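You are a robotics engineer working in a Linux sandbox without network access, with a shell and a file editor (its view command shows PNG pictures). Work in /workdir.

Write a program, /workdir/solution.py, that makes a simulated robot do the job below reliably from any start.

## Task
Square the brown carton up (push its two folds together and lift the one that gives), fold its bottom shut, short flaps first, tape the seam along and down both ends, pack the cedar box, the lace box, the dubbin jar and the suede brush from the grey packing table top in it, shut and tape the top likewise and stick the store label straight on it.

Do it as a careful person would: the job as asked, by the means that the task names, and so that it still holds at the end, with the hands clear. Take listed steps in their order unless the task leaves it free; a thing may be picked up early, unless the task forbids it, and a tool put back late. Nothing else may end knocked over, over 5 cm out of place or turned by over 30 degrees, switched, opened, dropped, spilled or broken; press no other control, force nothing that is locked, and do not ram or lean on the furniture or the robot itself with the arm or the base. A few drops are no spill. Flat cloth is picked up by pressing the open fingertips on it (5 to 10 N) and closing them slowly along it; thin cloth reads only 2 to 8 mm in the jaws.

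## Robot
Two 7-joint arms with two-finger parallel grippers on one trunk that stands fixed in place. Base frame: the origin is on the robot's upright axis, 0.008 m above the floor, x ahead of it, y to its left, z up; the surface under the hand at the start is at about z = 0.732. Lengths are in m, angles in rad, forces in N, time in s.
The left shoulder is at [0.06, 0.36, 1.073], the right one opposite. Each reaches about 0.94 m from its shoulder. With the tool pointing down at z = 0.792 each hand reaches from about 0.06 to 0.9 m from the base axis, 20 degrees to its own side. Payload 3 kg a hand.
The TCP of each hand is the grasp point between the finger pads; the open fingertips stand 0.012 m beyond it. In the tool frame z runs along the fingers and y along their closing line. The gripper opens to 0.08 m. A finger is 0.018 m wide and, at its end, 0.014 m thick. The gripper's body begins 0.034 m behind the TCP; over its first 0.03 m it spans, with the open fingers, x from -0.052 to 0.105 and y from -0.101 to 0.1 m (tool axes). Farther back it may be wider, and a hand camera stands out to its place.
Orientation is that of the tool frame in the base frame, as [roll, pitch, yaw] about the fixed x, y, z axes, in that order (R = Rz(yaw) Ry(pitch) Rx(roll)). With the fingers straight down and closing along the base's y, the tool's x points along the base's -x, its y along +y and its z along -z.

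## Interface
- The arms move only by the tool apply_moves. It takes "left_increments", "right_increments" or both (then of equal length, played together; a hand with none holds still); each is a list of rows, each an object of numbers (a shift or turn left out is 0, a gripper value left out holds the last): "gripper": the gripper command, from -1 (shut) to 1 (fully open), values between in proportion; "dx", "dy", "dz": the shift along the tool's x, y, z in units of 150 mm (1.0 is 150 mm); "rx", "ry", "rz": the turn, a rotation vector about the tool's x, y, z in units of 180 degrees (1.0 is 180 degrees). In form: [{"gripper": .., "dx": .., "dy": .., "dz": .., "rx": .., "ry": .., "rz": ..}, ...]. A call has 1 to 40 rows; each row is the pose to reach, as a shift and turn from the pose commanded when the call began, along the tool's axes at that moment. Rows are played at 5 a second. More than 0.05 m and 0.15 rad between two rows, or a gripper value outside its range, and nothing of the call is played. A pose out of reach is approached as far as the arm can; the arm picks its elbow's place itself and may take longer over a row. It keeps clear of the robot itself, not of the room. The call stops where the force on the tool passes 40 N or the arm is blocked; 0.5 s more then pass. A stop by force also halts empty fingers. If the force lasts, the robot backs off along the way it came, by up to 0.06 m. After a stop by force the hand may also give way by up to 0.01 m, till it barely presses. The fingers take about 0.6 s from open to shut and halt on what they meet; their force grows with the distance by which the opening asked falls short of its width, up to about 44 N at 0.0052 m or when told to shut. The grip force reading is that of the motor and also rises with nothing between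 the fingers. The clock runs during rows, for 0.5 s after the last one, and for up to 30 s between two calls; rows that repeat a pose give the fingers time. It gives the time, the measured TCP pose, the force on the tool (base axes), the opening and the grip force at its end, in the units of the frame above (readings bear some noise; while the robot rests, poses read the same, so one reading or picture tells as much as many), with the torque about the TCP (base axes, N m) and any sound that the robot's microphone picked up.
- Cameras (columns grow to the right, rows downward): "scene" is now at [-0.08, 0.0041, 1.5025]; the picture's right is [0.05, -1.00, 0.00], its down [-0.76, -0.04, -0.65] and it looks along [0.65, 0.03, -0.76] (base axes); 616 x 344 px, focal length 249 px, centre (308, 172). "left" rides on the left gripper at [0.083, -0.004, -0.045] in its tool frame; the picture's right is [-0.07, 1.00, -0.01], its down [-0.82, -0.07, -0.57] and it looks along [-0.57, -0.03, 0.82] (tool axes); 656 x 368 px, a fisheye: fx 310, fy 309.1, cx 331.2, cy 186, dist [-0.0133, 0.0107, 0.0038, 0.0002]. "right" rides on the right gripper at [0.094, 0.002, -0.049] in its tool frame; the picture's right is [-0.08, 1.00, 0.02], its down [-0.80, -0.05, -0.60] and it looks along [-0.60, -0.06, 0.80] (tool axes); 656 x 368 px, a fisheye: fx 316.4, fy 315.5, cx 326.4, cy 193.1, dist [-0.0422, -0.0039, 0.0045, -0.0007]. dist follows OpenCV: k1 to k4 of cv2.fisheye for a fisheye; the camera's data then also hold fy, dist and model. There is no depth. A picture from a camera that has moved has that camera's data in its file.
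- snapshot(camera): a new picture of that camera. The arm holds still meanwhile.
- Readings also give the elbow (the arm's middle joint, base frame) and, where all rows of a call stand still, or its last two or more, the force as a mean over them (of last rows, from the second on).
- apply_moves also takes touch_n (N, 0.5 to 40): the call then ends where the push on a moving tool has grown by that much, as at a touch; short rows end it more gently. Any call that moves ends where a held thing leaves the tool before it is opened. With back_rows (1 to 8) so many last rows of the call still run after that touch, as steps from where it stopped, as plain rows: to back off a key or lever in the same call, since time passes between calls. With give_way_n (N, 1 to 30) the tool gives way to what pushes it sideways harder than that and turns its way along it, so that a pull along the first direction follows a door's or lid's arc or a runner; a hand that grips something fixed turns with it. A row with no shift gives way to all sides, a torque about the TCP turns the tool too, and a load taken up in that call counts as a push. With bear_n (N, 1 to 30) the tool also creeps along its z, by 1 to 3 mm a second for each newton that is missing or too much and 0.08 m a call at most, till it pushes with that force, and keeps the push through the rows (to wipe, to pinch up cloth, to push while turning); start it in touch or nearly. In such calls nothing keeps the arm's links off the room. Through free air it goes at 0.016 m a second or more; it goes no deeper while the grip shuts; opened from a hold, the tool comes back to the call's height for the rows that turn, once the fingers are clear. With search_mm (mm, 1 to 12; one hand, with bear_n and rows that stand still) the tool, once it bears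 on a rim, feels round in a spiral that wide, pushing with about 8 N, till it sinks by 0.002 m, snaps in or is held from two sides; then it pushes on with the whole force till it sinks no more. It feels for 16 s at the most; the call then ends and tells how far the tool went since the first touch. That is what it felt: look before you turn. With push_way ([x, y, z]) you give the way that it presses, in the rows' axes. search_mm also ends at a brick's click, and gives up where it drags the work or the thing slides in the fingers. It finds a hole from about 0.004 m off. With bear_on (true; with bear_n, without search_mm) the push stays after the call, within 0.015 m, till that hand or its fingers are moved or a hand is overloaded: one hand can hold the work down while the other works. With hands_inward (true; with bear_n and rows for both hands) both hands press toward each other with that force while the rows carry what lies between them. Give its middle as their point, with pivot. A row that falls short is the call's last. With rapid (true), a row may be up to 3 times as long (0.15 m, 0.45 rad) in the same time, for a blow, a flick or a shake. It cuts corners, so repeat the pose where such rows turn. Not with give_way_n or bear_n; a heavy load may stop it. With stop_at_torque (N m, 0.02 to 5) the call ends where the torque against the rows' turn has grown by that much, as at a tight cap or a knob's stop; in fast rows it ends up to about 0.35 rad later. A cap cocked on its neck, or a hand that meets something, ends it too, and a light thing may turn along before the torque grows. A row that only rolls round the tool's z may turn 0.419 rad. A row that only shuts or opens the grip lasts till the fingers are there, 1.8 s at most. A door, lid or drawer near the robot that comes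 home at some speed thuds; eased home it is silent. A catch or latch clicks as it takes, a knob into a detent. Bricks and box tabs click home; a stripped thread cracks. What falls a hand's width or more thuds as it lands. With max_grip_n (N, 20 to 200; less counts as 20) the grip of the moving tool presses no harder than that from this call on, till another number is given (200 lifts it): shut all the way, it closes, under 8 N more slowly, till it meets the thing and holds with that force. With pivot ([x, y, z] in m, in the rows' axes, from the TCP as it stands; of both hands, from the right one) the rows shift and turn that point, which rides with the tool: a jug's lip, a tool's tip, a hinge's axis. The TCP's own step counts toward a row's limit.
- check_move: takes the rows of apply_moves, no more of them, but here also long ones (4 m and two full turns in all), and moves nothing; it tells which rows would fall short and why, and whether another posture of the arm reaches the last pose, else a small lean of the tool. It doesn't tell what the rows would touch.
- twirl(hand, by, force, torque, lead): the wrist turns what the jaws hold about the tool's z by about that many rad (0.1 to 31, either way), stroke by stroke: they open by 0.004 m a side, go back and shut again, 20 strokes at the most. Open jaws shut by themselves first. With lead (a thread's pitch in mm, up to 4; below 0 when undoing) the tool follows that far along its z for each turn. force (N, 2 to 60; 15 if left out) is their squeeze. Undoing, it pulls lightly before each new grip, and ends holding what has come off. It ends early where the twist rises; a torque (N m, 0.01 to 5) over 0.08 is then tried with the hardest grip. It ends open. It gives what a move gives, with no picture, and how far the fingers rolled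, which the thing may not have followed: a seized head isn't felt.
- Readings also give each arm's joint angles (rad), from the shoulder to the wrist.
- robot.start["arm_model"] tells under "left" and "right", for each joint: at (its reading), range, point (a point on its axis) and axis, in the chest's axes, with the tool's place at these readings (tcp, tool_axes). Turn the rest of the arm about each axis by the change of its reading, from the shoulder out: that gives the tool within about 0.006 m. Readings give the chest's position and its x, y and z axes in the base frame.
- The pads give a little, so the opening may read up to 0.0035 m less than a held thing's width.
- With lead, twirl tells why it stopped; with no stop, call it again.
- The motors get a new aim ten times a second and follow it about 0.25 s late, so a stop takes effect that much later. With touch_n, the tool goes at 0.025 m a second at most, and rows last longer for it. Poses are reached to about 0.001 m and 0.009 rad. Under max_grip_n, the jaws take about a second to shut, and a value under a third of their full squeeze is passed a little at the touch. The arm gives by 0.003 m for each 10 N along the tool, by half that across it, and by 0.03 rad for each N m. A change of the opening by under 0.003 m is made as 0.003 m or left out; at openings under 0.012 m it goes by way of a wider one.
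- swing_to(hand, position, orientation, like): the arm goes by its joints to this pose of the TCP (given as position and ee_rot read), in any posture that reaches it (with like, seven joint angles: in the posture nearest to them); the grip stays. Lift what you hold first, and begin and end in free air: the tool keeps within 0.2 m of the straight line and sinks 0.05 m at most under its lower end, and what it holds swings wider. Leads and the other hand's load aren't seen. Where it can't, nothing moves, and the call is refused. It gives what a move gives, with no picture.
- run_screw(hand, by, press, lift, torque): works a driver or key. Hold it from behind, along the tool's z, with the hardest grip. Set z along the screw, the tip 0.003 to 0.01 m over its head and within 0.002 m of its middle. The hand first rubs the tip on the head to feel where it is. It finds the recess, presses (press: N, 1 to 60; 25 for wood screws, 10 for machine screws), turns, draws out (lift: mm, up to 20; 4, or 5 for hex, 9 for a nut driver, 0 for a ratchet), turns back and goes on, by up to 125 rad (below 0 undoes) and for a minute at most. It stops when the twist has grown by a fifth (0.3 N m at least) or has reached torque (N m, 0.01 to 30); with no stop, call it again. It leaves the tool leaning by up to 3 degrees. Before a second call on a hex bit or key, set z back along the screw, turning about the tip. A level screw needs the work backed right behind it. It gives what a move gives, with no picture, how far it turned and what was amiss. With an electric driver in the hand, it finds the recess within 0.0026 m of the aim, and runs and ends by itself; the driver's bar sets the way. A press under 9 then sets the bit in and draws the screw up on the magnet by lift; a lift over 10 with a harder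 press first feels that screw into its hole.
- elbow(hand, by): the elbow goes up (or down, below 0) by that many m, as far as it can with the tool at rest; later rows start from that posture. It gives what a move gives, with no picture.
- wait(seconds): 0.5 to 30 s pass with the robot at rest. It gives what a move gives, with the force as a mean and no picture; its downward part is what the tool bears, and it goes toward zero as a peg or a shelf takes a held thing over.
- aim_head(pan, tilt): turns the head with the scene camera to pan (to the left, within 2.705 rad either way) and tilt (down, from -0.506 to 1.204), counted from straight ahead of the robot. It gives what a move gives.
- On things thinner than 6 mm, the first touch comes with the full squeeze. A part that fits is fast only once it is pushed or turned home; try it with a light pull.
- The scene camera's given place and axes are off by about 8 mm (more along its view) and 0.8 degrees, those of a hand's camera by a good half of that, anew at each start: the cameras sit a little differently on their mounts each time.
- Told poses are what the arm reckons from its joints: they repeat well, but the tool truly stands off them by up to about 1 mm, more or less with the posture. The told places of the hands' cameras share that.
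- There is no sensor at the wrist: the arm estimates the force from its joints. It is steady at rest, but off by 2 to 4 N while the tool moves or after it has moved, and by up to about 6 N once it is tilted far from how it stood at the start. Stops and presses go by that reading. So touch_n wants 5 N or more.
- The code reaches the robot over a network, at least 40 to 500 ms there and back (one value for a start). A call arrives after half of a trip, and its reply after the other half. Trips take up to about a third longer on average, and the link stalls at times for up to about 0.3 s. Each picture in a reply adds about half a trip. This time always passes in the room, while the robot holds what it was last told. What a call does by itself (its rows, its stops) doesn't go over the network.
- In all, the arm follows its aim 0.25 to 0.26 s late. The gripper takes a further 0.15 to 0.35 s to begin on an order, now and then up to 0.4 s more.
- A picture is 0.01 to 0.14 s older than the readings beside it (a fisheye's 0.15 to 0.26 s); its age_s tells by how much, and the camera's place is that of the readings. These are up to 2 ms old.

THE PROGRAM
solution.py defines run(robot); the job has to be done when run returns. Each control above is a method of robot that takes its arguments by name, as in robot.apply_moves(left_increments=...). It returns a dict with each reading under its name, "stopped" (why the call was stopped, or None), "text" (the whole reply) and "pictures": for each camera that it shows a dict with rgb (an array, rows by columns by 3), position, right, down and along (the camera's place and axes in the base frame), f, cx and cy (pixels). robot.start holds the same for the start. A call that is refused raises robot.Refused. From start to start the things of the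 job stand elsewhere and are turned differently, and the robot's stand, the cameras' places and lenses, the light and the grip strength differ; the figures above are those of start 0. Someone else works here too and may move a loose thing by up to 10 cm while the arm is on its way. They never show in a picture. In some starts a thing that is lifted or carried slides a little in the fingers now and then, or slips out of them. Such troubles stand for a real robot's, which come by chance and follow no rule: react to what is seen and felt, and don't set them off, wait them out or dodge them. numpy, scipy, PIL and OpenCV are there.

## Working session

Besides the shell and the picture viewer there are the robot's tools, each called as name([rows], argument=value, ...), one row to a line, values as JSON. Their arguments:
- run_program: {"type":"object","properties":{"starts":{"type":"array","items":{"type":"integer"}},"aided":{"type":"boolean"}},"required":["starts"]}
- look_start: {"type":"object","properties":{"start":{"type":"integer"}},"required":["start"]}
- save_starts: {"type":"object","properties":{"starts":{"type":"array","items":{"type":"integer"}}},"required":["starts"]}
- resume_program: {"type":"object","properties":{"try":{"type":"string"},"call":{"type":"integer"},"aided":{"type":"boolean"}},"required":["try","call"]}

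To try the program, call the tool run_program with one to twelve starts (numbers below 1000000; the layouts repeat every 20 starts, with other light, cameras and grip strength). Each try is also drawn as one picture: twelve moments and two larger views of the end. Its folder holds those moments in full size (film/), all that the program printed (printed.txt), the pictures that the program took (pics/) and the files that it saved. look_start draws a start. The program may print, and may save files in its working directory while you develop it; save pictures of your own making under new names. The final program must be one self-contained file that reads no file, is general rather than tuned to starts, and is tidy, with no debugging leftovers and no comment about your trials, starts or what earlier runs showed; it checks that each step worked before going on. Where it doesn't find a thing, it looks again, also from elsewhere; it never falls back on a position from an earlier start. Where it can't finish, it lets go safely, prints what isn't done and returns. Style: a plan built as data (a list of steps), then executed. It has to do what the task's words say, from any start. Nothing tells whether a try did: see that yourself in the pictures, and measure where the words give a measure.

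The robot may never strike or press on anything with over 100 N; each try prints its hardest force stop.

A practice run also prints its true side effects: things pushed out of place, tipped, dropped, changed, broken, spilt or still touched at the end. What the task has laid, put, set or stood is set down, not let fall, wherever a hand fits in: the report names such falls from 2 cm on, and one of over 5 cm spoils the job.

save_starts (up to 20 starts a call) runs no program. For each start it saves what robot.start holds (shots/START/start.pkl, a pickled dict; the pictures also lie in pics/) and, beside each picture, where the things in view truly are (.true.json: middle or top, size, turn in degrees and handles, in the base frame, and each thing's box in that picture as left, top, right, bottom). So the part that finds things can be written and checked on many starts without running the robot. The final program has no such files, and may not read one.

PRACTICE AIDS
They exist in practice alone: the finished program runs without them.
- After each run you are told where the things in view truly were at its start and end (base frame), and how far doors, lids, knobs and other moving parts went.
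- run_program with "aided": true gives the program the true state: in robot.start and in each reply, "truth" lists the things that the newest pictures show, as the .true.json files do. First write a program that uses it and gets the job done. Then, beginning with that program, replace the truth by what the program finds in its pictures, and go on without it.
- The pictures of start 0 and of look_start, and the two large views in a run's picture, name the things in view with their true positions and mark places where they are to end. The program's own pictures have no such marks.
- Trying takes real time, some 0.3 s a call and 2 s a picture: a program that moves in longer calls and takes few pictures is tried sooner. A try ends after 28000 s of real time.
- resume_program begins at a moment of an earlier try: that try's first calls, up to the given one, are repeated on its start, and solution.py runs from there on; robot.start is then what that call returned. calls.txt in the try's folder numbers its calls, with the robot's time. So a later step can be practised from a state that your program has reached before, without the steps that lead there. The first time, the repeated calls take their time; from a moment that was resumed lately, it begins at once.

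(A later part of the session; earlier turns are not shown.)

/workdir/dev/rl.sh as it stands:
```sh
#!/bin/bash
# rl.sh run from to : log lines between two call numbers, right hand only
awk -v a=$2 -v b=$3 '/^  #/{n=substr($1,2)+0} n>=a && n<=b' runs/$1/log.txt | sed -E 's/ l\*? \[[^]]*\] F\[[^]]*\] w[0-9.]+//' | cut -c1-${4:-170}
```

```bash
cd /workdir && dev/rl.sh 093_start115 176 269 150 | head -150
```

```text
  #177 t329 L1648 r* [ 0.379 -0.471  1.15 ] F[2 2 1] w79.8 
  #180 t332 L1648 r* [ 0.58  -0.37   1.149] F[0 0 1] w79.8 
  #183 t335 L1648 r* [ 0.5  -0.2   1.15] F[0 1 1] w79.8 
FIND gun on edge [ 0.629 -0.346 10.013] [1.72 0.44] [43. -9.]
FALLEN [[0.586, -0.337, 0.789], 12.0, 122]
FIND tape gun none
  #186 t340 L1659 r* [ 0.63  -0.346  0.888] F[2 1 1] w0.0 
  #187 t344 L1660 r* [ 0.63  -0.346  0.823] F[1 1 2] w0.0 
  #188 t346 L1664 r* [ 0.63  -0.347  1.031] F[2 2 2] w0.0 
  #189 t352 L1679 r* [ 0.463 -0.375  0.828] F[-1  3  1] w49.7 stopped in row 14 (right hand): the force on the tool passed its limit at 44 N (the read
FAIL stopped in row 14 (right hand): the force on the tool passed its limit at 44 N (the readings are from after the stop); the commanded pose is now 
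  #190 t354 L2133 r [ 0.463 -0.375  0.828] F[0 2 2] w49.7 
  #191 t355 L2133 r* [ 0.444 -0.378  0.862] F[-1  2  0] w49.7 
  #192 t358 L2133 r* [ 0.442 -0.379  1.091] F[-1  2  2] w49.7 
  #193 t358 L2133 r [ 0.443 -0.379  1.091] F[-2  3  1] w49.7 
  #194 t360 L2133 r [ 0.443 -0.379  1.091] F[-2  3  1] w49.7 
  #195 t362 L2133 r* [ 0.381 -0.469  1.151] F[1 2 2] w79.8 
  #196 t368 L2133 r [ 0.381 -0.469  1.15 ] F[2 2 2] w79.8 
  #197 t369 L1648 r* [ 0.381 -0.469  1.15 ] F[2 2 2] w79.8 
  #200 t373 L1648 r* [ 0.58  -0.371  1.15 ] F[2 2 2] w79.8 
  #203 t376 L1648 r* [ 0.5  -0.2   1.15] F[0 2 1] w79.8 
FIND gun on edge none
FIND fallen gun [ 0.599 -0.285 31.273] [1.07 0.54] [27. 35.]
FALLEN [[0.572, -0.32, 0.768], 30.0, 175]
FIND tape gun none
  #206 t381 L1659 r* [ 0.598 -0.285  0.888] F[2 1 2] w0.0 
  #207 t385 L1660 r* [ 0.599 -0.284  0.823] F[1 1 3] w0.0 
  #208 t387 L1664 r* [ 0.599 -0.285  1.03 ] F[2 1 0] w0.0 
  #209 t390 L1437 r* [ 0.599 -0.285  0.821] F[1 4 1] w0.0 
  #210 t391 L1438 r* [ 0.6   -0.284  0.812] F[1 2 6] w0.0 
  #211 t394 L1439 r* [ 0.572 -0.278  0.811] F[5 2 8] w0.0 
  #212 t396 L1440 r* [ 0.57  -0.278  1.028] F[3 1 1] w0.0 
  #213 t399 L1648 r* [ 0.38  -0.469  1.15 ] F[2 3 2] w80.1 
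  #216 t402 L1648 r* [ 0.581 -0.369  1.149] F[1 1 2] w80.1 
  #219 t405 L1648 r* [ 0.5   -0.199  1.149] F[3 1 2] w80.1 
FIND gun on edge none
FIND fallen gun [ 0.573 -0.269 30.197] [1.08 0.61] [34. 43.]
FALLEN [[0.539, -0.312, 0.768], 29.0, 174]
FIND tape gun none
  #222 t409 L1659 r* [ 0.573 -0.269  0.887] F[2 1 2] w0.0 
  #223 t413 L1660 r* [ 0.574 -0.269  0.822] F[2 0 3] w0.0 
  #224 t415 L1664 r* [ 0.573 -0.269  1.029] F[3 2 0] w0.0 
  #225 t419 L1679 r* [ 0.426 -0.354  0.818] F[0 1 2] w50.0 
  #226 t422 L1680 r* [ 0.427 -0.354  0.767] F[0 1 1] w50.0 
  #227 t424 L1681 r* [ 0.427 -0.354  0.767] F[0 1 1] w22.0 
  #228 t433 L1682 r* [ 0.52  -0.295  1.191] F[ 0  1 -3] w22.0 
  #229 t438 L1682 r* [ 0.535 -0.281  1.06 ] F[-1  2 -2] w22.0 
  #230 t443 L1684 r* [ 0.535 -0.28   1.006] F[ 0  2 -2] w22.0 stopped in row 21 (right hand): the force on the tool changed by as much as was asked; t
  #231 t450 L1686 r* [ 0.392 -0.296  0.8  ] F[ 3  1 -2] w22.0 
  #232 t452 L1688 r* [ 0.394 -0.295  0.776] F[2 2 7] w22.0 
  #233 t455 L1689 r* [ 0.394 -0.295  0.777] F[3 2 2] w50.0 
  #234 t457 L1690 r* [ 0.394 -0.296  1.032] F[2 1 0] w50.0 
  #235 t462 L1648 r* [ 0.381 -0.45   1.135] F[1 2 1] w80.1 
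  #236 t464 L1648 r* [ 0.38  -0.471  1.15 ] F[2 1 2] w80.1 
  #239 t467 L1648 r* [ 0.58  -0.371  1.149] F[2 2 1] w80.1 
  #242 t470 L1648 r* [ 0.501 -0.2    1.149] F[2 2 2] w80.1 
FIND gun on edge none
FIND fallen gun [ 0.566 -0.273  6.811] [1.29 0.6 ] [43. -8.]
FALLEN [[0.523, -0.265, 0.77], 6.0, 0]
FIND tape gun [ 0.523 -0.264  6.173] [2.83 0.88] [-0.  1.]
  #245 t473 L2133 r* [ 0.58  -0.371  1.149] F[1 2 0] w80.1 
SHOW recovered [0.523, -0.265, 0.77] 6.0 0
  #248 t476 L1648 r* [ 0.379 -0.47   1.149] F[3 1 1] w80.1 
  #251 t479 L1648 r* [ 0.581 -0.371  1.149] F[2 1 1] w80.1 
  #254 t482 L1648 r* [ 0.501 -0.201  1.149] F[0 1 2] w80.1 
FIND gun on edge none
FIND fallen gun [ 0.564 -0.27   8.885] [1.29 0.66] [41. -5.]
FALLEN [[0.523, -0.265, 0.77], 6.0, 0]
FIND tape gun [ 0.523 -0.264  6.194] [2.84 0.9 ] [-0.  1.]
  #257 t487 L1679 r* [ 0.395 -0.296  0.817] F[2 0 1] w50.0 
  #258 t490 L1680 r* [ 0.395 -0.296  0.766] F[2 2 3] w50.0 
  #259 t492 L1681 r* [ 0.395 -0.296  0.766] F[2 1 1] w22.0 
  #260 t501 L1682 r* [ 0.514 -0.26   1.19 ] F[ 0  2 -1] w22.0 
  #261 t506 L1682 r* [ 0.55  -0.219  1.059] F[ 1  3 -2] w22.0 
  #262 t509 L1684 r* [ 0.55  -0.218  1.035] F[1 2 0] w22.0 stopped in row 11 (right hand): the force on the tool changed by as much as was asked; the 
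  #263 t516 L1686 r* [ 0.409 -0.183  0.805] F[-15   2  19] w22.0 
  #264 t518 L1688 r* [ 0.412 -0.184  0.804] F[-2  0  2] w22.0 stopped in row 3 (right hand): the force on the tool changed by as much as was asked; th
  #265 t520 L1689 r* [ 0.412 -0.184  0.804] F[2 0 0] w50.0  heard: thud, thud
  #266 t522 L1690 r* [ 0.413 -0.184  1.029] F[1 0 1] w50.0 
  #267 t528 L2136 r* [ 0.581 -0.369  1.15 ] F[0 3 1] w79.8 
SHOW flipped [0.523, -0.265, 0.77] 6.0 0
  #177 t598 L1648 r* [ 0.379 -0.471  1.15 ] F[2 1 2] w79.8 
  #180 t601 L1648 r* [ 0.58  -0.371  1.15 ] F[1 2 0] w79.8 
  #183 t604 L1648 r* [ 0.5  -0.2   1.15] F[1 1 1] w79.8 
FIND gun on edge none
FIND fallen gun none
FALLEN [[0.523, -0.265, 0.77], 6.0, 0]
FAIL the tape gun is nowhere to be seen
  #186 t607 L2133 r [ 0.5  -0.2   1.15] F[0 1 1] w79.8 
  #187 t609 L2133 r* [ 0.5  -0.2   1.19] F[0 2 2] w79.8 
  #188 t610 L2133 r [ 0.499 -0.2    1.19 ] F[1 1 1] w79.8 
  #189 t610 L2133 r [ 0.5  -0.2   1.19] F[1 1 1] w79.8 
  #190 t613 L2133 r* [ 0.38  -0.471  1.15 ] F[1 2 1] w79.8 
  #191 t614 L2133 r [ 0.38  -0.47   1.151] F[0 2 1] w79.8 
  #192 t615 L1648 r* [ 0.38 -0.47  1.15] F[0 2 1] w79.8 
  #195 t618 L1648 r* [ 0.58  -0.369  1.15 ] F[1 1 0] w79.8 
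  #198 t621 L1648 r* [ 0.499 -0.2    1.15 ] F[1 2 3] w79.8 
FIND gun on edge none
FIND fallen gun none
FALLEN [[0.523, -0.265, 0.77], 6.0, 0]
FAIL the tape gun is nowhere to be seen
  #201 t624 L2133 r [ 0.5  -0.2   1.15] F[1 2 3] w79.8 
  #202 t625 L2133 r* [ 0.5  -0.2   1.19] F[1 2 1] w79.8 
  #203 t626 L2133 r [ 0.5  -0.2   1.19] F[1 1 1] w79.8 
  #204 t627 L2133 r [ 0.5  -0.2   1.19] F[1 1 1] w79.8 
  #205 t630 L2133 r* [ 0.38 -0.47  1.15] F[2 3 1] w79.8 
  #206 t630 L2133 r [ 0.38 -0.47  1.15] F[1 1 2] w79.8 
  #207 t633 L2133 r* [ 0.58 -0.37  1.15] F[0 1 2] w79.8 
SHOW recovered [0.523, -0.265, 0.77] 6.0 0
  #210 t636 L1648 r* [ 0.38  -0.471  1.15 ] F[2 1 1] w79.8 
  #213 t639 L1648 r* [ 0.58  -0.369  1.15 ] F[1 2 0] w79.8 
  #216 t642 L1648 r* [ 0.5  -0.2   1.15] F[1 0 0] w79.8 
FIND gun on edge none
FIND fallen gun none
FALLEN [[0.523, -0.265, 0.77], 6.0, 0]
FAIL Trouble('the tape gun is nowhere to be seen') [2110, 2136, 1651, 65]
  #222 t646 L0 r [ 0.5  -0.2   1.15] F[2 1 0] w79.8 
  #223 t647 L0 r* [ 0.5   -0.201  1.19 ] F[1 0 0] w79.8 
  #224 t648 L0 r [ 0.5  -0.2   1.19] F[1 1 1] w79.8 
  #225 t649 L0 r [ 0.5  -0.2   1.19] F[1 1 1] w79.8 
  #226 t651 L0 r* [ 0.38 -0.47  1.15] F[1 1 1] w79.8 
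  #227 t652 L0 r [ 0.38  -0.469  1.15 ] F[1 2 1] w79.8 
STEP 98 exp @227
  #177 t665 L1648 r* [ 0.38 -0.47  1.15] F[1 3 0] w79.8 
  #180 t668 L1648 r* [ 0.58  -0.369  1.15 ] F[2 4 0] w79.8 
  #183 t671 L1648 r* [ 0.5  -0.2   1.15] F[1 0 2] w79.8 
FIND gun on edge none
FIND fallen gun none
FALLEN [[0.523, -0.265, 0.77], 6.0, 0]
FAIL the tape gun is nowhere to be seen
  #186 t673 L2133 r [ 0.5  -0.2   1.15] F[0 1 2] w79.8 
  #187 t675 L2133 r* [ 0.5   -0.201  1.19 ] F[1 2 1] w79.8 
  #188 t676 L2133 r [ 0.5   -0.201  1.19 ] F[1 1 1] w79.8 
  #189 t677 L2133 r [ 0.5  -0.2   1.19] F[1 2 0] w79.8 
  #190 t679 L2133 r* [ 0.38 -0.47  1.15] F[1 2 2] w79.8 
  #191 t680 L2133 r [ 0.38 -0.47  1.15] F[1 3 1] w79.8 
  #192 t681 L1648 r* [ 0.38 -0.47  1.15] F[1 2 1] w79.8 
  #195 t684 L1648 r* [ 0.58 -0.37  1.15] F[1 0 0] w79.8 
  #198 t687 L1648 r* [ 0.5   -0.2    1.151] F[0 1 1] w79.8 
FIND gun on edge none
FIND fallen gun none
FALLEN [[0.523, -0.265, 0.77], 6.0, 0]
FAIL the tape gun is nowhere to be seen
  #201 t690 L2133 r [ 0.501 -0.2    1.15 ] F[0 1 1] w79.8 
  #202 t691 L2133 r* [ 0.5  -0.2   1.19] F[1 2 0] w79.8 
  #203 t692 L2133 r [ 0.5  -0.2   1.19] F[1 2 0] w79.8 
  #204 t693 L2133 r [ 0.5  -0.2   1.19] F[1 2 0] w79.8 
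  #205 t696 L2133 r* [ 0.379 -0.47   1.15 ] F[2 2 1] w79.8 
  #206 t697 L2133 r [ 0.38 -0.47  1.15] F[2 2 1] w79.8 
  #207 t699 L2133 r* [ 0.58 -0.37  1.15] F[ 2  2 -1] w79.8 
```

```bash
cd /workdir && wc -l src/* && grep -n '^def \|^class ' src/60_steps.py
```

```text
    67 src/00_head.py
   177 src/10_geom.py
   166 src/20_arms.py
   198 src/30_poses.py
   196 src/40_camera.py
   180 src/45_shapes.py
   231 src/50_layout.py
   122 src/55_bench.py
   643 src/60_steps.py
    58 src/70_plan.py
  2038 total
3:def calibrate(bench, views, flat, height_doubt, spans):
11:def slot_depth(views, flat):
17:def survey(bench):
53:def pick_up(bench, hand, name, hold, heights, widths, force):
67:def take(bench, name, grip):
82:def set_down(bench, hand, pose, height=0.25):
91:def carry(bench, name, spot, grip):
98:def stroke(bench, hand, start, end):
106:def drag(bench, name, spot, turn):
111:def move_aside(bench, names, room):
131:def make_room(bench):
141:def slide_carton(bench):
157:def square_up(bench):
182:def stand_on_top(bench):
202:def crease_bottom_short_flaps(bench):
211:def turn_lengthwise(bench):
228:def expect_at_work_place(bench, carton):
233:def crease_top_short_flaps(bench):
242:def fold_long_flaps(bench):
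266:def fetch_gun(bench):
290:def lower_gun(arms, pose):
297:def return_gun(bench, seat):
309:def see_fallen_gun(bench):
318:def tip_gun_flat(bench, place):
331:def swing_gun(bench, place, side, lean, home, way):
356:def recover_gun(bench):
382:def roll_tape(bench, face, seat):
437:def tape_seen(views, face, points):
449:def tape_seam(bench):
471:def turn_over(bench):
494:def spread_long_flaps(bench):
502:def stow(bench, name):
526:def seen_in_carton(bench, name):
538:def pack(bench, name):
558:def peel_label(bench):
577:def see_label(bench, spot):
589:def lay_label(bench):
627:def press_label(bench):
639:def withdraw(bench):
```

```bash
cd /workdir && sed -n 1,381p src/60_steps.py
```

```text
# ---------------------------------------------------------------- the steps

def calibrate(bench, views, flat, height_doubt, spans):
    """Fit the flat carton's place and the cameras' errors to each other."""
    fit = fit_outline(views, lambda v: Place(v[:3], v[3]).put(KINDS['flat carton'].solids), flat.values,
                      [0.03, 0.03, height_doubt, 5], 'tan', spans=spans, loose=list(bench.cameras.values()))
    expect(fit.agreement > 0.6, 'the views of the flat carton do not agree')
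    return Place(fit.values[:3], fit.values[3])


def slot_depth(views, flat):
    """How clearly the slots between the upper flaps show where they would be, away from the fold that gives."""
    across = flat.world(lattice(np.arange(-0.047, -0.022, 0.002), [-0.11, -0.095, -0.08, 0.08, 0.095, 0.11], FLAT_THICKNESS))
    return sum(np.ptp(sample(view.contrast('white'), view.pixels(across)).mean(1)) for view in views)


def survey(bench):
    arms = bench.arms
    for wide in bench.overviews():
        flat = find('flat carton', wide, Place((0.6, 0, TABLE_HEIGHT), -90), (0.32, 0.5))
        if flat:
            break
    expect(flat, 'the flat carton is nowhere to be seen')
    facing, close = Place(flat.origin, heading(flat.origin)), []
    arms.both([Pose(facing(-0.04, 0.17 * side, 0.3), leaning(-side * facing.s, 5, side * facing.s)) for side in (1, -1)], hold=1)
    close += bench.look(*HANDS)
    arms.both([Pose(facing(-0.1, 0.135 * side, 0.27), pointing(-Z, -facing.e)) for side in (1, -1)], hold=1)
    close += bench.look(*HANDS)
    flat = calibrate(bench, wide + close, flat, 0.015, (0.03, 0.02, 0.012, 0.006, 0.003))
    flat = max(flat, flat.shifted(turn=180), key=lambda place: slot_depth(close, place))

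    feeling = fingertip(flat(z=FLAT_THICKNESS), pointing(-Z, -facing.e), 0)
    arms.both((feeling.moved(0.12 * Z), watching('right', flat)))
    arms.move('left', feeling.moved(0.012 * Z), step=0.02)
    expect(arms.move('left', feeling.moved(-0.012 * Z), step=0.002, touch_n=6), 'the carton is not felt where it is seen')
    arms.bear('left', 8)
    height = arms.pose('left').p[2] - TIP - FLAT_THICKNESS - 0.002
    bench.rise('left')
    flat = calibrate(bench, wide + close, Place([*flat.origin[:2], height], flat.yaw), 0.0001, (0.006, 0.003, 0.002))

    table = find('table', wide, Place((0.4, 0, height), 0), (0.25, 0.4))
    expect(table, "the table's edges are not seen")
    bench.things, bench.carton = {'table': table}, Carton(flat, 'lying', FLAT_ANGLE)
    for name, e, s in (('blue store box', 0.6, 0.4), ('green store box', 0.6, -0.4), ('leaflet', 0.47, 0)):
        place = find(name, wide, table.shifted(e, s), (0.2, 0.25))
        expect(place, f'the {name} is not seen')
        bench.things[name] = place
    for name in ('tape gun', 'label', *GOODS):
        if not bench.find(name, wide + close):
            bench.seek(name, HANDS)


def pick_up(bench, hand, name, hold, heights, widths, force):
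    """Take a thing at the pose hold(place), looking at it from each of the heights on the way down."""
    arms = bench.arms
    for _ in range(4):
        pose = hold(bench.hover(hand, name, hold, heights))
        arms.move(hand, pose.moved(0.035 * Z))
        if not arms.move(hand, pose, step=0.005, touch_n=12):
            if widths[0] < arms.shut(hand, force) < widths[1]:
                return pose
            arms.release(hand, pose.width)
        bench.rise(hand)
    raise Trouble(f'the fingers do not get hold of the {name}')


def take(bench, name, grip):
    """Pick one of the goods up with the left hand; grip(place) tells the turn and lean of the hand."""
    width = GOODS[name].size[1]
    widths = (width - 0.008, width + 0.004)

    def hold(place):
        pose = gripping(name, place, *grip(place))
        expect(ease('left', pose, bench.solids_round(name)) > -0.003, f'the hand has no room at the {name}')
        return pose

    bench.arms.move('right', lookout('right'))
    pose = pick_up(bench, 'left', name, hold, (0.12, 0.05), widths, 20)
    bench.arms.holds['left'] = Hold(widths[0], lambda: (bench.rise('left'), set_down(bench, 'left', pose)))


def set_down(bench, hand, pose, height=0.25):
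    """Carry what a hand holds to a pose on the table, coming from that height, and let go."""
    arms = bench.arms
    arms.move(hand, within_reach(hand, pose.moved(height * Z).jaws(0)), pose.moved(0.015 * Z).jaws(0), step=0.03)
    arms.move(hand, pose.jaws(0), step=0.002, touch_n=9)
    arms.release(hand, pose.width)
    bench.rise(hand)


def carry(bench, name, spot, grip):
    height = 0.065 if bench.carton.stance == 'lying' else 0.22
    take(bench, name, lambda place: grip)
    bench.arms.move('left', within_reach('left', bench.arms.aim['left'].moved(height * Z)), step=0.025)
    set_down(bench, 'left', gripping(name, spot, *grip), height)


def stroke(bench, hand, start, end):
    """Move the fingertips from one pose to another while they bear on what is under them."""
    bench.descend(hand, start.moved(0.012 * Z), hold=2)
    bench.arms.move(hand, start.moved(0.001 * Z), step=0.003)
    bench.arms.move(hand, *[start.moved(0.001 * Z)] * 6, end.moved(0.001 * Z), step=0.006, bear_n=7 if hand == 'left' else 10)
    bench.rise(hand)


def drag(bench, name, spot, turn):
    place = bench.hover('left', name, lambda place: dragging(name, place, turn), (0.12, 0.05))
    stroke(bench, 'left', dragging(name, place, turn), dragging(name, spot, turn))


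def move_aside(bench, names, room):
    """Bring one of these goods to a better spot, if there is any. Tells whether there was."""
    things = bench.things

    def grips(name, margin):
        return functools.partial(possible_grips, name, solids=bench.solids_round(name), margin=margin)

    carries = ((carry, name, choose_parking(things, name, bench.solids_round(name), room, bench.work, margin))
               for margin in (0.012, 0.003) for name in names)
    drags = ((drag, name, choose_drag('left', name, things[name], bench.solids_round(name), grips(name, 0.015)))
             for name in names if not grips(name, 0.003)(things[name]))
    for move, name, way in itertools.chain(carries, drags):
        if way:
            move(bench, name, *way)
            if not bench.find(name, bench.look('left'), near=way[0]):
                bench.seek(name, ['left'])
            return True
    return False


def make_room(bench):
    things = bench.things
    bench.work = choose_work_place(things)
    bench.squaring = choose_squaring_place(things, bench.carton.place, bench.work)
    room = room_needed(bench.carton.place, bench.squaring, bench.work)
    for _ in range(3 * len(GOODS)):
        if not move_aside(bench, [name for name in GOODS if not can_stay(things, name, room, bench.work)], room):
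            break


def slide_carton(bench):
    """Two fingertips press on the flat carton and slide it to where there is room at both folds."""
    arms, goal, flat = bench.arms, bench.squaring, bench.see_carton().place
    for _ in range(7):
        if flat.distance(goal) < 0.008 and abs(wrap(flat.yaw - goal.yaw)) < 3:
            return
        path = [place for place in sliding_path(flat, goal, 13) if abs(wrap(place.yaw - flat.yaw)) < 62]
        hold = sliding_hold(path)
        arms.both(sliding(flat, hold, 0.08), sliding(flat, hold, 0.012))
        arms.both(sliding(flat, hold, 0.001), step=0.003)
        arms.both(*[sliding(place, hold, 0.001) for place in path[:1] * 6 + path], step=0.012, turn=0.05, hold=1, bear_n=8)
        bench.rise(*HANDS)
        flat = bench.see_carton({'place': path[-1]}, {}).place
    raise Trouble('the flat carton does not slide into place')


def square_up(bench):
    """Push the folds together, lift the one that gives, and bend the creases past square so that the carton stays open."""
    arms, tube = bench.arms, lying_place(bench.work)
    carton = bench.see_carton({'angle': FLAT_ANGLE}, {'angle': 25}, {'angle': 55}, {'angle': 66, 'place': tube})
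    start, bite = (FLAT_ANGLE, next(bench.bites)) if carton.angle < 4.5 else (carton.angle, -0.001)
    flat, end = carton.place.shifted(SHORT * (1 - cos(start)) / 2), tube.shifted(0.035)
    squeeze = np.interp(start, [2, 13, 45], [0.01, 0.009, 0.002])
    arms.both(prising(flat, start, -0.03, 0.14), prising(flat, start, -0.022, 0.03))
    arms.both(prising(flat, start, -0.02, 0.005), step=0.005)
    arms.both(prising(flat, start, -0.014, 0, bite), prising(flat, start, squeeze, 0, bite), step=0.002, hold=1)
    stages = [stage for stage in ((6, 0.011), (13, 0.009), (20, 0.006), (28, 0.004)) if stage[0] > start]
    arms.both(*[prising(flat, *stage, 0, bite) for stage in [(start, squeeze), *stages]], step=0.005, hold=2)
    if (arms.force('right') - arms.force('left')) @ flat.e / 2 > 15:
        arms.both(prising(flat, start, squeeze, 0, bite), prising(flat, start, -0.02, 0.002), step=0.005)
        raise Trouble('the fold does not give')
    arms.both(prising(flat, max(start, 45), 0.003), *[overbending(flat, *stage) for stage in OVERBENDING], step=0.008, hold=1)
    arms.both(*[overbending(flat.toward(end, share), *CARRYING) for share in np.linspace(0, 1, 10)], step=0.01, turn=0.05)
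    arms.both(*[overbending(end, *stage) for stage in EASING], step=0.008)
    arms.both([arms.aim[hand].moved(0.01 * Z + out * end.e) for hand, out in zip(HANDS, (-0.02, 0.065))], step=0.008)
    bench.rise(*HANDS)
    carton = bench.see_carton({'angle': 66, 'place': tube}, {})
    expect(carton.angle > 48, 'the carton does not stay open')
    expect(carton.place.distance(tube) < 0.05 and abs(wrap(carton.place.yaw - tube.yaw)) < 20, 'the carton slipped')


def stand_on_top(bench):
    """Stand the open carton up by one of its bottom flaps."""
    arms, stand = bench.arms, bench.work.shifted(turn=CROSSWISE)
    standing = {'stance': 'on flaps', 'angle': 69, 'place': stand}
    carton = bench.see_carton({}, standing)
    if carton.stance == 'lying':
        tube, height = carton.place, SHORT * sin(carton.angle) + BOARD
        pinch = upending(tube, height, 0, 0, width=0.04)
        arms.move('left', lookout('left', 0.1, -0.15))
        arms.move('right', Pose(pinch.p + 0.09 * Z - 0.05 * tube.s, rot(-tube.e, 35) @ pinch.R, 0.04), pinch.moved(-0.042 * tube.s))
        arms.move('right', pinch, step=0.012)
        arms.pinch_flap('right')
        arms.move('right', *[upending(tube.toward(stand, angle / 90), height, angle, 0.012 + 0.055 * ramp(angle, 0, 40))
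                             for angle in range(0, 91, 10)], upending(stand, height, 90, 0.012), step=0.015)
        arms.move('right', upending(stand, height, 90, 0), step=0.003, hold=1)
        arms.release('right', 0.04)
        arms.move('right', upending(stand, height, 90, 0.02, 0.04), upending(stand.shifted(s=-0.01), height, 90, 0.04, 0.04))
        expect(bench.see_carton(standing, {}).stance == 'on flaps', 'the carton does not stand')


def crease_bottom_short_flaps(bench):
    arms, rim = bench.arms, bench.see_carton().rim
    arms.both(on_bottom_short_flaps(rim, 0, 0.04, 0.08), on_bottom_short_flaps(rim, 0, 0.015))
    arms.both(*[on_bottom_short_flaps(rim, angle) for angle in (*range(0, 120, 15), 119, 119, *range(105, 29, -15))], step=0.01)
    arms.both(on_bottom_short_flaps(rim, 0, 0.02), on_bottom_short_flaps(rim, 0, 0.04, 0.08))
    carton = bench.see_carton({'angle': 87, 'flaps': SHORTS_IN}, {'angle': 75, 'flaps': SHORTS_IN})
    expect(carton.angle > 81, 'the short flaps do not hold the carton square')


def turn_lengthwise(bench):
    """Carry the standing carton to the work place by a long flap."""
    arms, start = bench.arms, bench.see_carton({}, {'place': bench.work}).place

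    def pinch(place, up, width):
        return Pose(place(0, -(SHORT + BOARD) / 2, RIM_ON_FLAPS + FLAP - 0.02 + up), pointing(-Z, place.e), width)

    arms.move('right', pinch(start, 0.08, 0.04), pinch(start, 0.04, 0.04))
    arms.move('right', pinch(start, 0, 0.04), step=0.012)
    arms.pinch_flap('right')
    arms.move('right', *[pinch(start.toward(bench.work, share), 0.015, 0) for share in np.linspace(0, 1, 8)], step=0.015, turn=0.1)
    arms.move('right', pinch(bench.work, 0, 0), step=0.003, hold=1)
    arms.release('right', 0.03)
    arms.shift('right', 0.07 * Z)
    expect_at_work_place(bench, bench.see_carton({'place': bench.work, 'flaps': SHORTS_IN}))


def expect_at_work_place(bench, carton):
    off, askew = carton.place.distance(bench.work), abs(wrap(carton.place.yaw - bench.work.yaw))
    expect(off < 0.025 and askew < 8, 'the carton is not at the work place')


def crease_top_short_flaps(bench):
    creased = {'flaps': SPREAD_SHORTS_IN}
    arms, rim = bench.arms, bench.see_carton({}, creased).rim
    arms.both(on_top_short_flaps(rim, 0, 0.02, 0.1), on_top_short_flaps(rim, 0, 0.018))
    arms.both(*[on_top_short_flaps(rim, angle) for angle in (0, 10, 20, *range(30, 120, 15), 119, 119, 90, 65, 45)], step=0.01)
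    arms.both(on_top_short_flaps(rim, 45, up=0.1))
    expect(min(bench.see_carton(creased, {}).flaps[1::2]) > 45, 'a short flap springs back too far')


def fold_long_flaps(bench):
    """The left hand keeps the short flaps down till the first long flap is over them, then folds the second."""
    arms, carton = bench.arms, bench.see_carton({}, {'flaps': HALF_SHUT})
    rim, empty = carton.rim, carton.stance == 'on flaps'
    angles = [-10, 0, 12, 24, 36, 48] if empty else [-80, -60, -45, -30, -15, 0, 15, 30, 48]

    def on_flap_at(hand, angle, up=0.0):
        return on_long_flap(rim, hand, angle, up, by_edge=empty)

    arms.both((holding_short_flaps(rim, 0.12), on_flap_at('right', angles[0], 0.06 if empty else 0.14)),
              (holding_short_flaps(rim, 0.06), on_flap_at('right', angles[0], 0.015 if empty else 0.03)))
    arms.move('left', holding_short_flaps(rim, 0), step=0.01, hold=1)
    arms.move('right', *[on_flap_at('right', angle) for angle in angles[1:]], step=0.008, hold=1)
    arms.move('left', holding_short_flaps(rim, 0.115), holding_short_flaps(rim, 0.13).moved(0.08 * rim.s), step=0.02)
    arms.move('right', *[on_flap_at('right', angle) for angle in (57, 68, 79, 90)], on_flap_at('right', 90, -0.003), step=0.008, hold=1)
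    arms.bear('right', 14)
    arms.move('left', on_flap_at('left', angles[0], 0.05 if empty else 0.12), on_flap_at('left', angles[0], 0.015 if empty else 0.03))
    arms.move('left', *[on_flap_at('left', angle) for angle in (*angles[1:], 60, 75, 90)], on_flap_at('left', 90, -0.004), step=0.01, hold=3)
    arms.both(*[[on_flap_at(hand, angle) for hand in HANDS] for angle in (75, 60, 45, 30, 15)], step=0.012)
    arms.both([on_flap_at(hand, 0, 0.03) for hand in HANDS])
    arms.settle(*HANDS)
    expect(min(bench.see_carton({'flaps': HALF_SHUT}, {}).flaps[::2]) > 25, 'a long flap springs back too far')


def fetch_gun(bench):
    """Take the gun by its handle, with a finger braced against the roll, and rear it up. Returns how it sits in the fingers."""
    arms, things = bench.arms, bench.things
    feeder = solids_of(things, ['label'])

    def seat_at(place):
        gap = min(clearance(rearing_gun(spot.shifted(e), 0).world(hand_points(0.05)), feeder)
                  for spot in (place, bench.gun_place or place) for e in (-0.017, 0.004))
        return GUN_SEAT if gap > 0.006 else HIGH_GUN_SEAT

    def behind_roll(place):
        return rearing_gun(place.shifted(-0.017), 0, seat_at(place)).jaws(0.05)

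    pick_up(bench, 'right', 'tape gun', behind_roll, (0.2, 0.1), (0.015, 0.03), 200)
    seat, place = seat_at(things['tape gun']), things['tape gun'].shifted(0.004)
    bench.gun_place = bench.gun_place or things['tape gun']
    arms.release('right', 0.027)
    arms.move('right', rearing_gun(place, 0, seat), step=0.003)
    arms.shut('right')
    arms.holds['right'] = Hold(0.015, lambda: (bench.rise('right', height=0.44), return_gun(bench, seat)))
    arms.move('right', *[rearing_gun(place, share, seat) for share in np.linspace(0.1, 1, 10)], step=0.015, turn=0.1)
    return seat


def lower_gun(arms, pose):
    """Bring the hanging gun down to a pose from above. Tells by how much it meets something too early, as when it has slid."""
    arms.move('right', pose.moved(0.135 * Z), hold=1)
    touched = arms.move('right', pose, step=0.005, touch_n=8)
    return arms.pose('right').p[2] - pose.p[2] if touched else 0


def return_gun(bench, seat):
    arms, place = bench.arms, bench.gun_place
    early = lower_gun(arms, rearing_gun(place, 1, seat))
    seat = (seat[0] - (early + 0.003) * (early > 0.002), seat[1])
    arms.move('right', *[rearing_gun(place, share, seat) for share in np.linspace(1, 0.02, 11)], step=0.012, turn=0.1)
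    arms.move('right', rearing_gun(place, 0, seat), step=0.002, touch_n=10)
    arms.release('right', 0.05)
    bench.things['tape gun'], bench.gun_place = place, None
    arms.shift('right', -0.01 * place.e)
    bench.rise('right')


def see_fallen_gun(bench):
    """The place of a fallen gun's roll, and the gun's proper place too if it lies right side up."""
    views = sum(bench.overviews(['right']), [])
    place = bench.find('tape gun', views, kind='gun on edge') or bench.find('tape gun', views, kind='fallen gun')
    log('FALLEN', [TRUE.get('red tape gun', {}).get(k) for k in ('centre', 'yaw', 'tilt')])  # DEV
    expect(place, 'the tape gun is nowhere to be seen')
    return place, bench.find('tape gun', views, near=place)


def tip_gun_flat(bench, place):
    """Feel whether the fallen gun stands on edge, and if so tip it toward where there is room. Tells whether it stood."""
    arms, solids, shape = bench.arms, bench.solids_round('tape gun'), wireframe(KINDS['fallen gun'].solids)
    above = dragging('fallen gun', place, dragging_turn('right', 'fallen gun', place, solids)).moved(0.014 * Z)
    bench.descend('right', above.moved(0.065 * Z))
    standing = arms.move('right', above, step=0.004, touch_n=7)
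    if standing:
        aside = max((0.08, -0.08), key=lambda s: clearance(place.shifted(s=s).world(shape), solids))
        stroke(bench, 'right', arms.pose('right'), arms.pose('right').moved(aside * place.s))
    bench.rise('right')
    return standing


def swing_gun(bench, place, side, lean, home, way):
    """Lift the fallen gun by the end of its handle till it swings to hang, and lay it at home: as it lay (way 1) or turned over."""
    arms = bench.arms

    def follow(*poses):
        arms.move('right', *[within_reach('right', pose) for pose in poses], step=0.015)

    def at_home(*stage, **options):
        return at_handle_end(home, way * side, *stage, **options)

    grip = at_handle_end(place, side, lean)
    bench.descend('right', grip.moved(0.05 * Z))
    arms.move('right', grip, step=0.005, touch_n=10)
    expect(0.015 < arms.shut('right') < 0.027, 'the fingers do not get hold of the tape gun')
    follow(*[at_handle_end(place, side, lean * cos(angle), -0.071 - 0.1 * cos(angle), 0.027 + 0.425 * sin(angle))
             for angle in range(15, 91, 15)], at_home(25, -0.03, 0.45), at_home(25, -0.03, 0.32))
    arms.shift('right', -0.08 * Z, step=0.003, touch_n=7)
    length = home.local(arms.pose('right').p)[2]
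    follow(*[at_home(max(25 - 1.3 * angle, -30), -0.03 - length * sin(angle), length * cos(angle)) for angle in range(10, 51, 10)],
           at_home(-30, -0.22, 0.12), at_home(-20, up=0.06))
    arms.move('right', at_home(-20, up=0.033), step=0.004, touch_n=10)
    arms.release('right', 0.05)
    bench.rise('right')


def recover_gun(bench):
    """Bring a gun that has slipped from the fingers back to about its place, right side up."""
    home, solids = bench.gun_place.shifted(0.036, GUN_HANDLE_Y), bench.solids_round('tape gun')

    def grips(place, way, margin):
        sides = [side for side in (-1, 1) if ease('right', at_handle_end(home, way * side, 0, 0, 0.3), solids) > 0]
        return [(side, lean) for lean in (0, -20, 20, -35, 35) for side in sides
                if ease('right', at_handle_end(place, side, lean), solids) > margin]

    for _ in range(7):
        fallen, proper = see_fallen_gun(bench)
        way = 1 if proper else -1
        if proper and proper.distance(bench.gun_place) < 0.04 and abs(wrap(proper.yaw - home.yaw)) < 20:
            return
        if not proper and tip_gun_flat(bench, fallen):
            continue
        if grips(fallen, way, 0.004):
            swing_gun(bench, fallen, *grips(fallen, way, 0.004)[0], home, way)
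        else:
            clear = choose_drag('right', 'fallen gun', fallen, solids,
                                lambda spot: on_table(bench.things['table'], spot.origin) > 0.07 and grips(spot, way, 0.015))
            expect(clear, 'the hand has no room at the fallen tape gun')
            stroke(bench, 'right', dragging('fallen gun', fallen, clear[1]), dragging('fallen gun', *clear))
    raise Trouble('the tape gun does not lie as it should')
```

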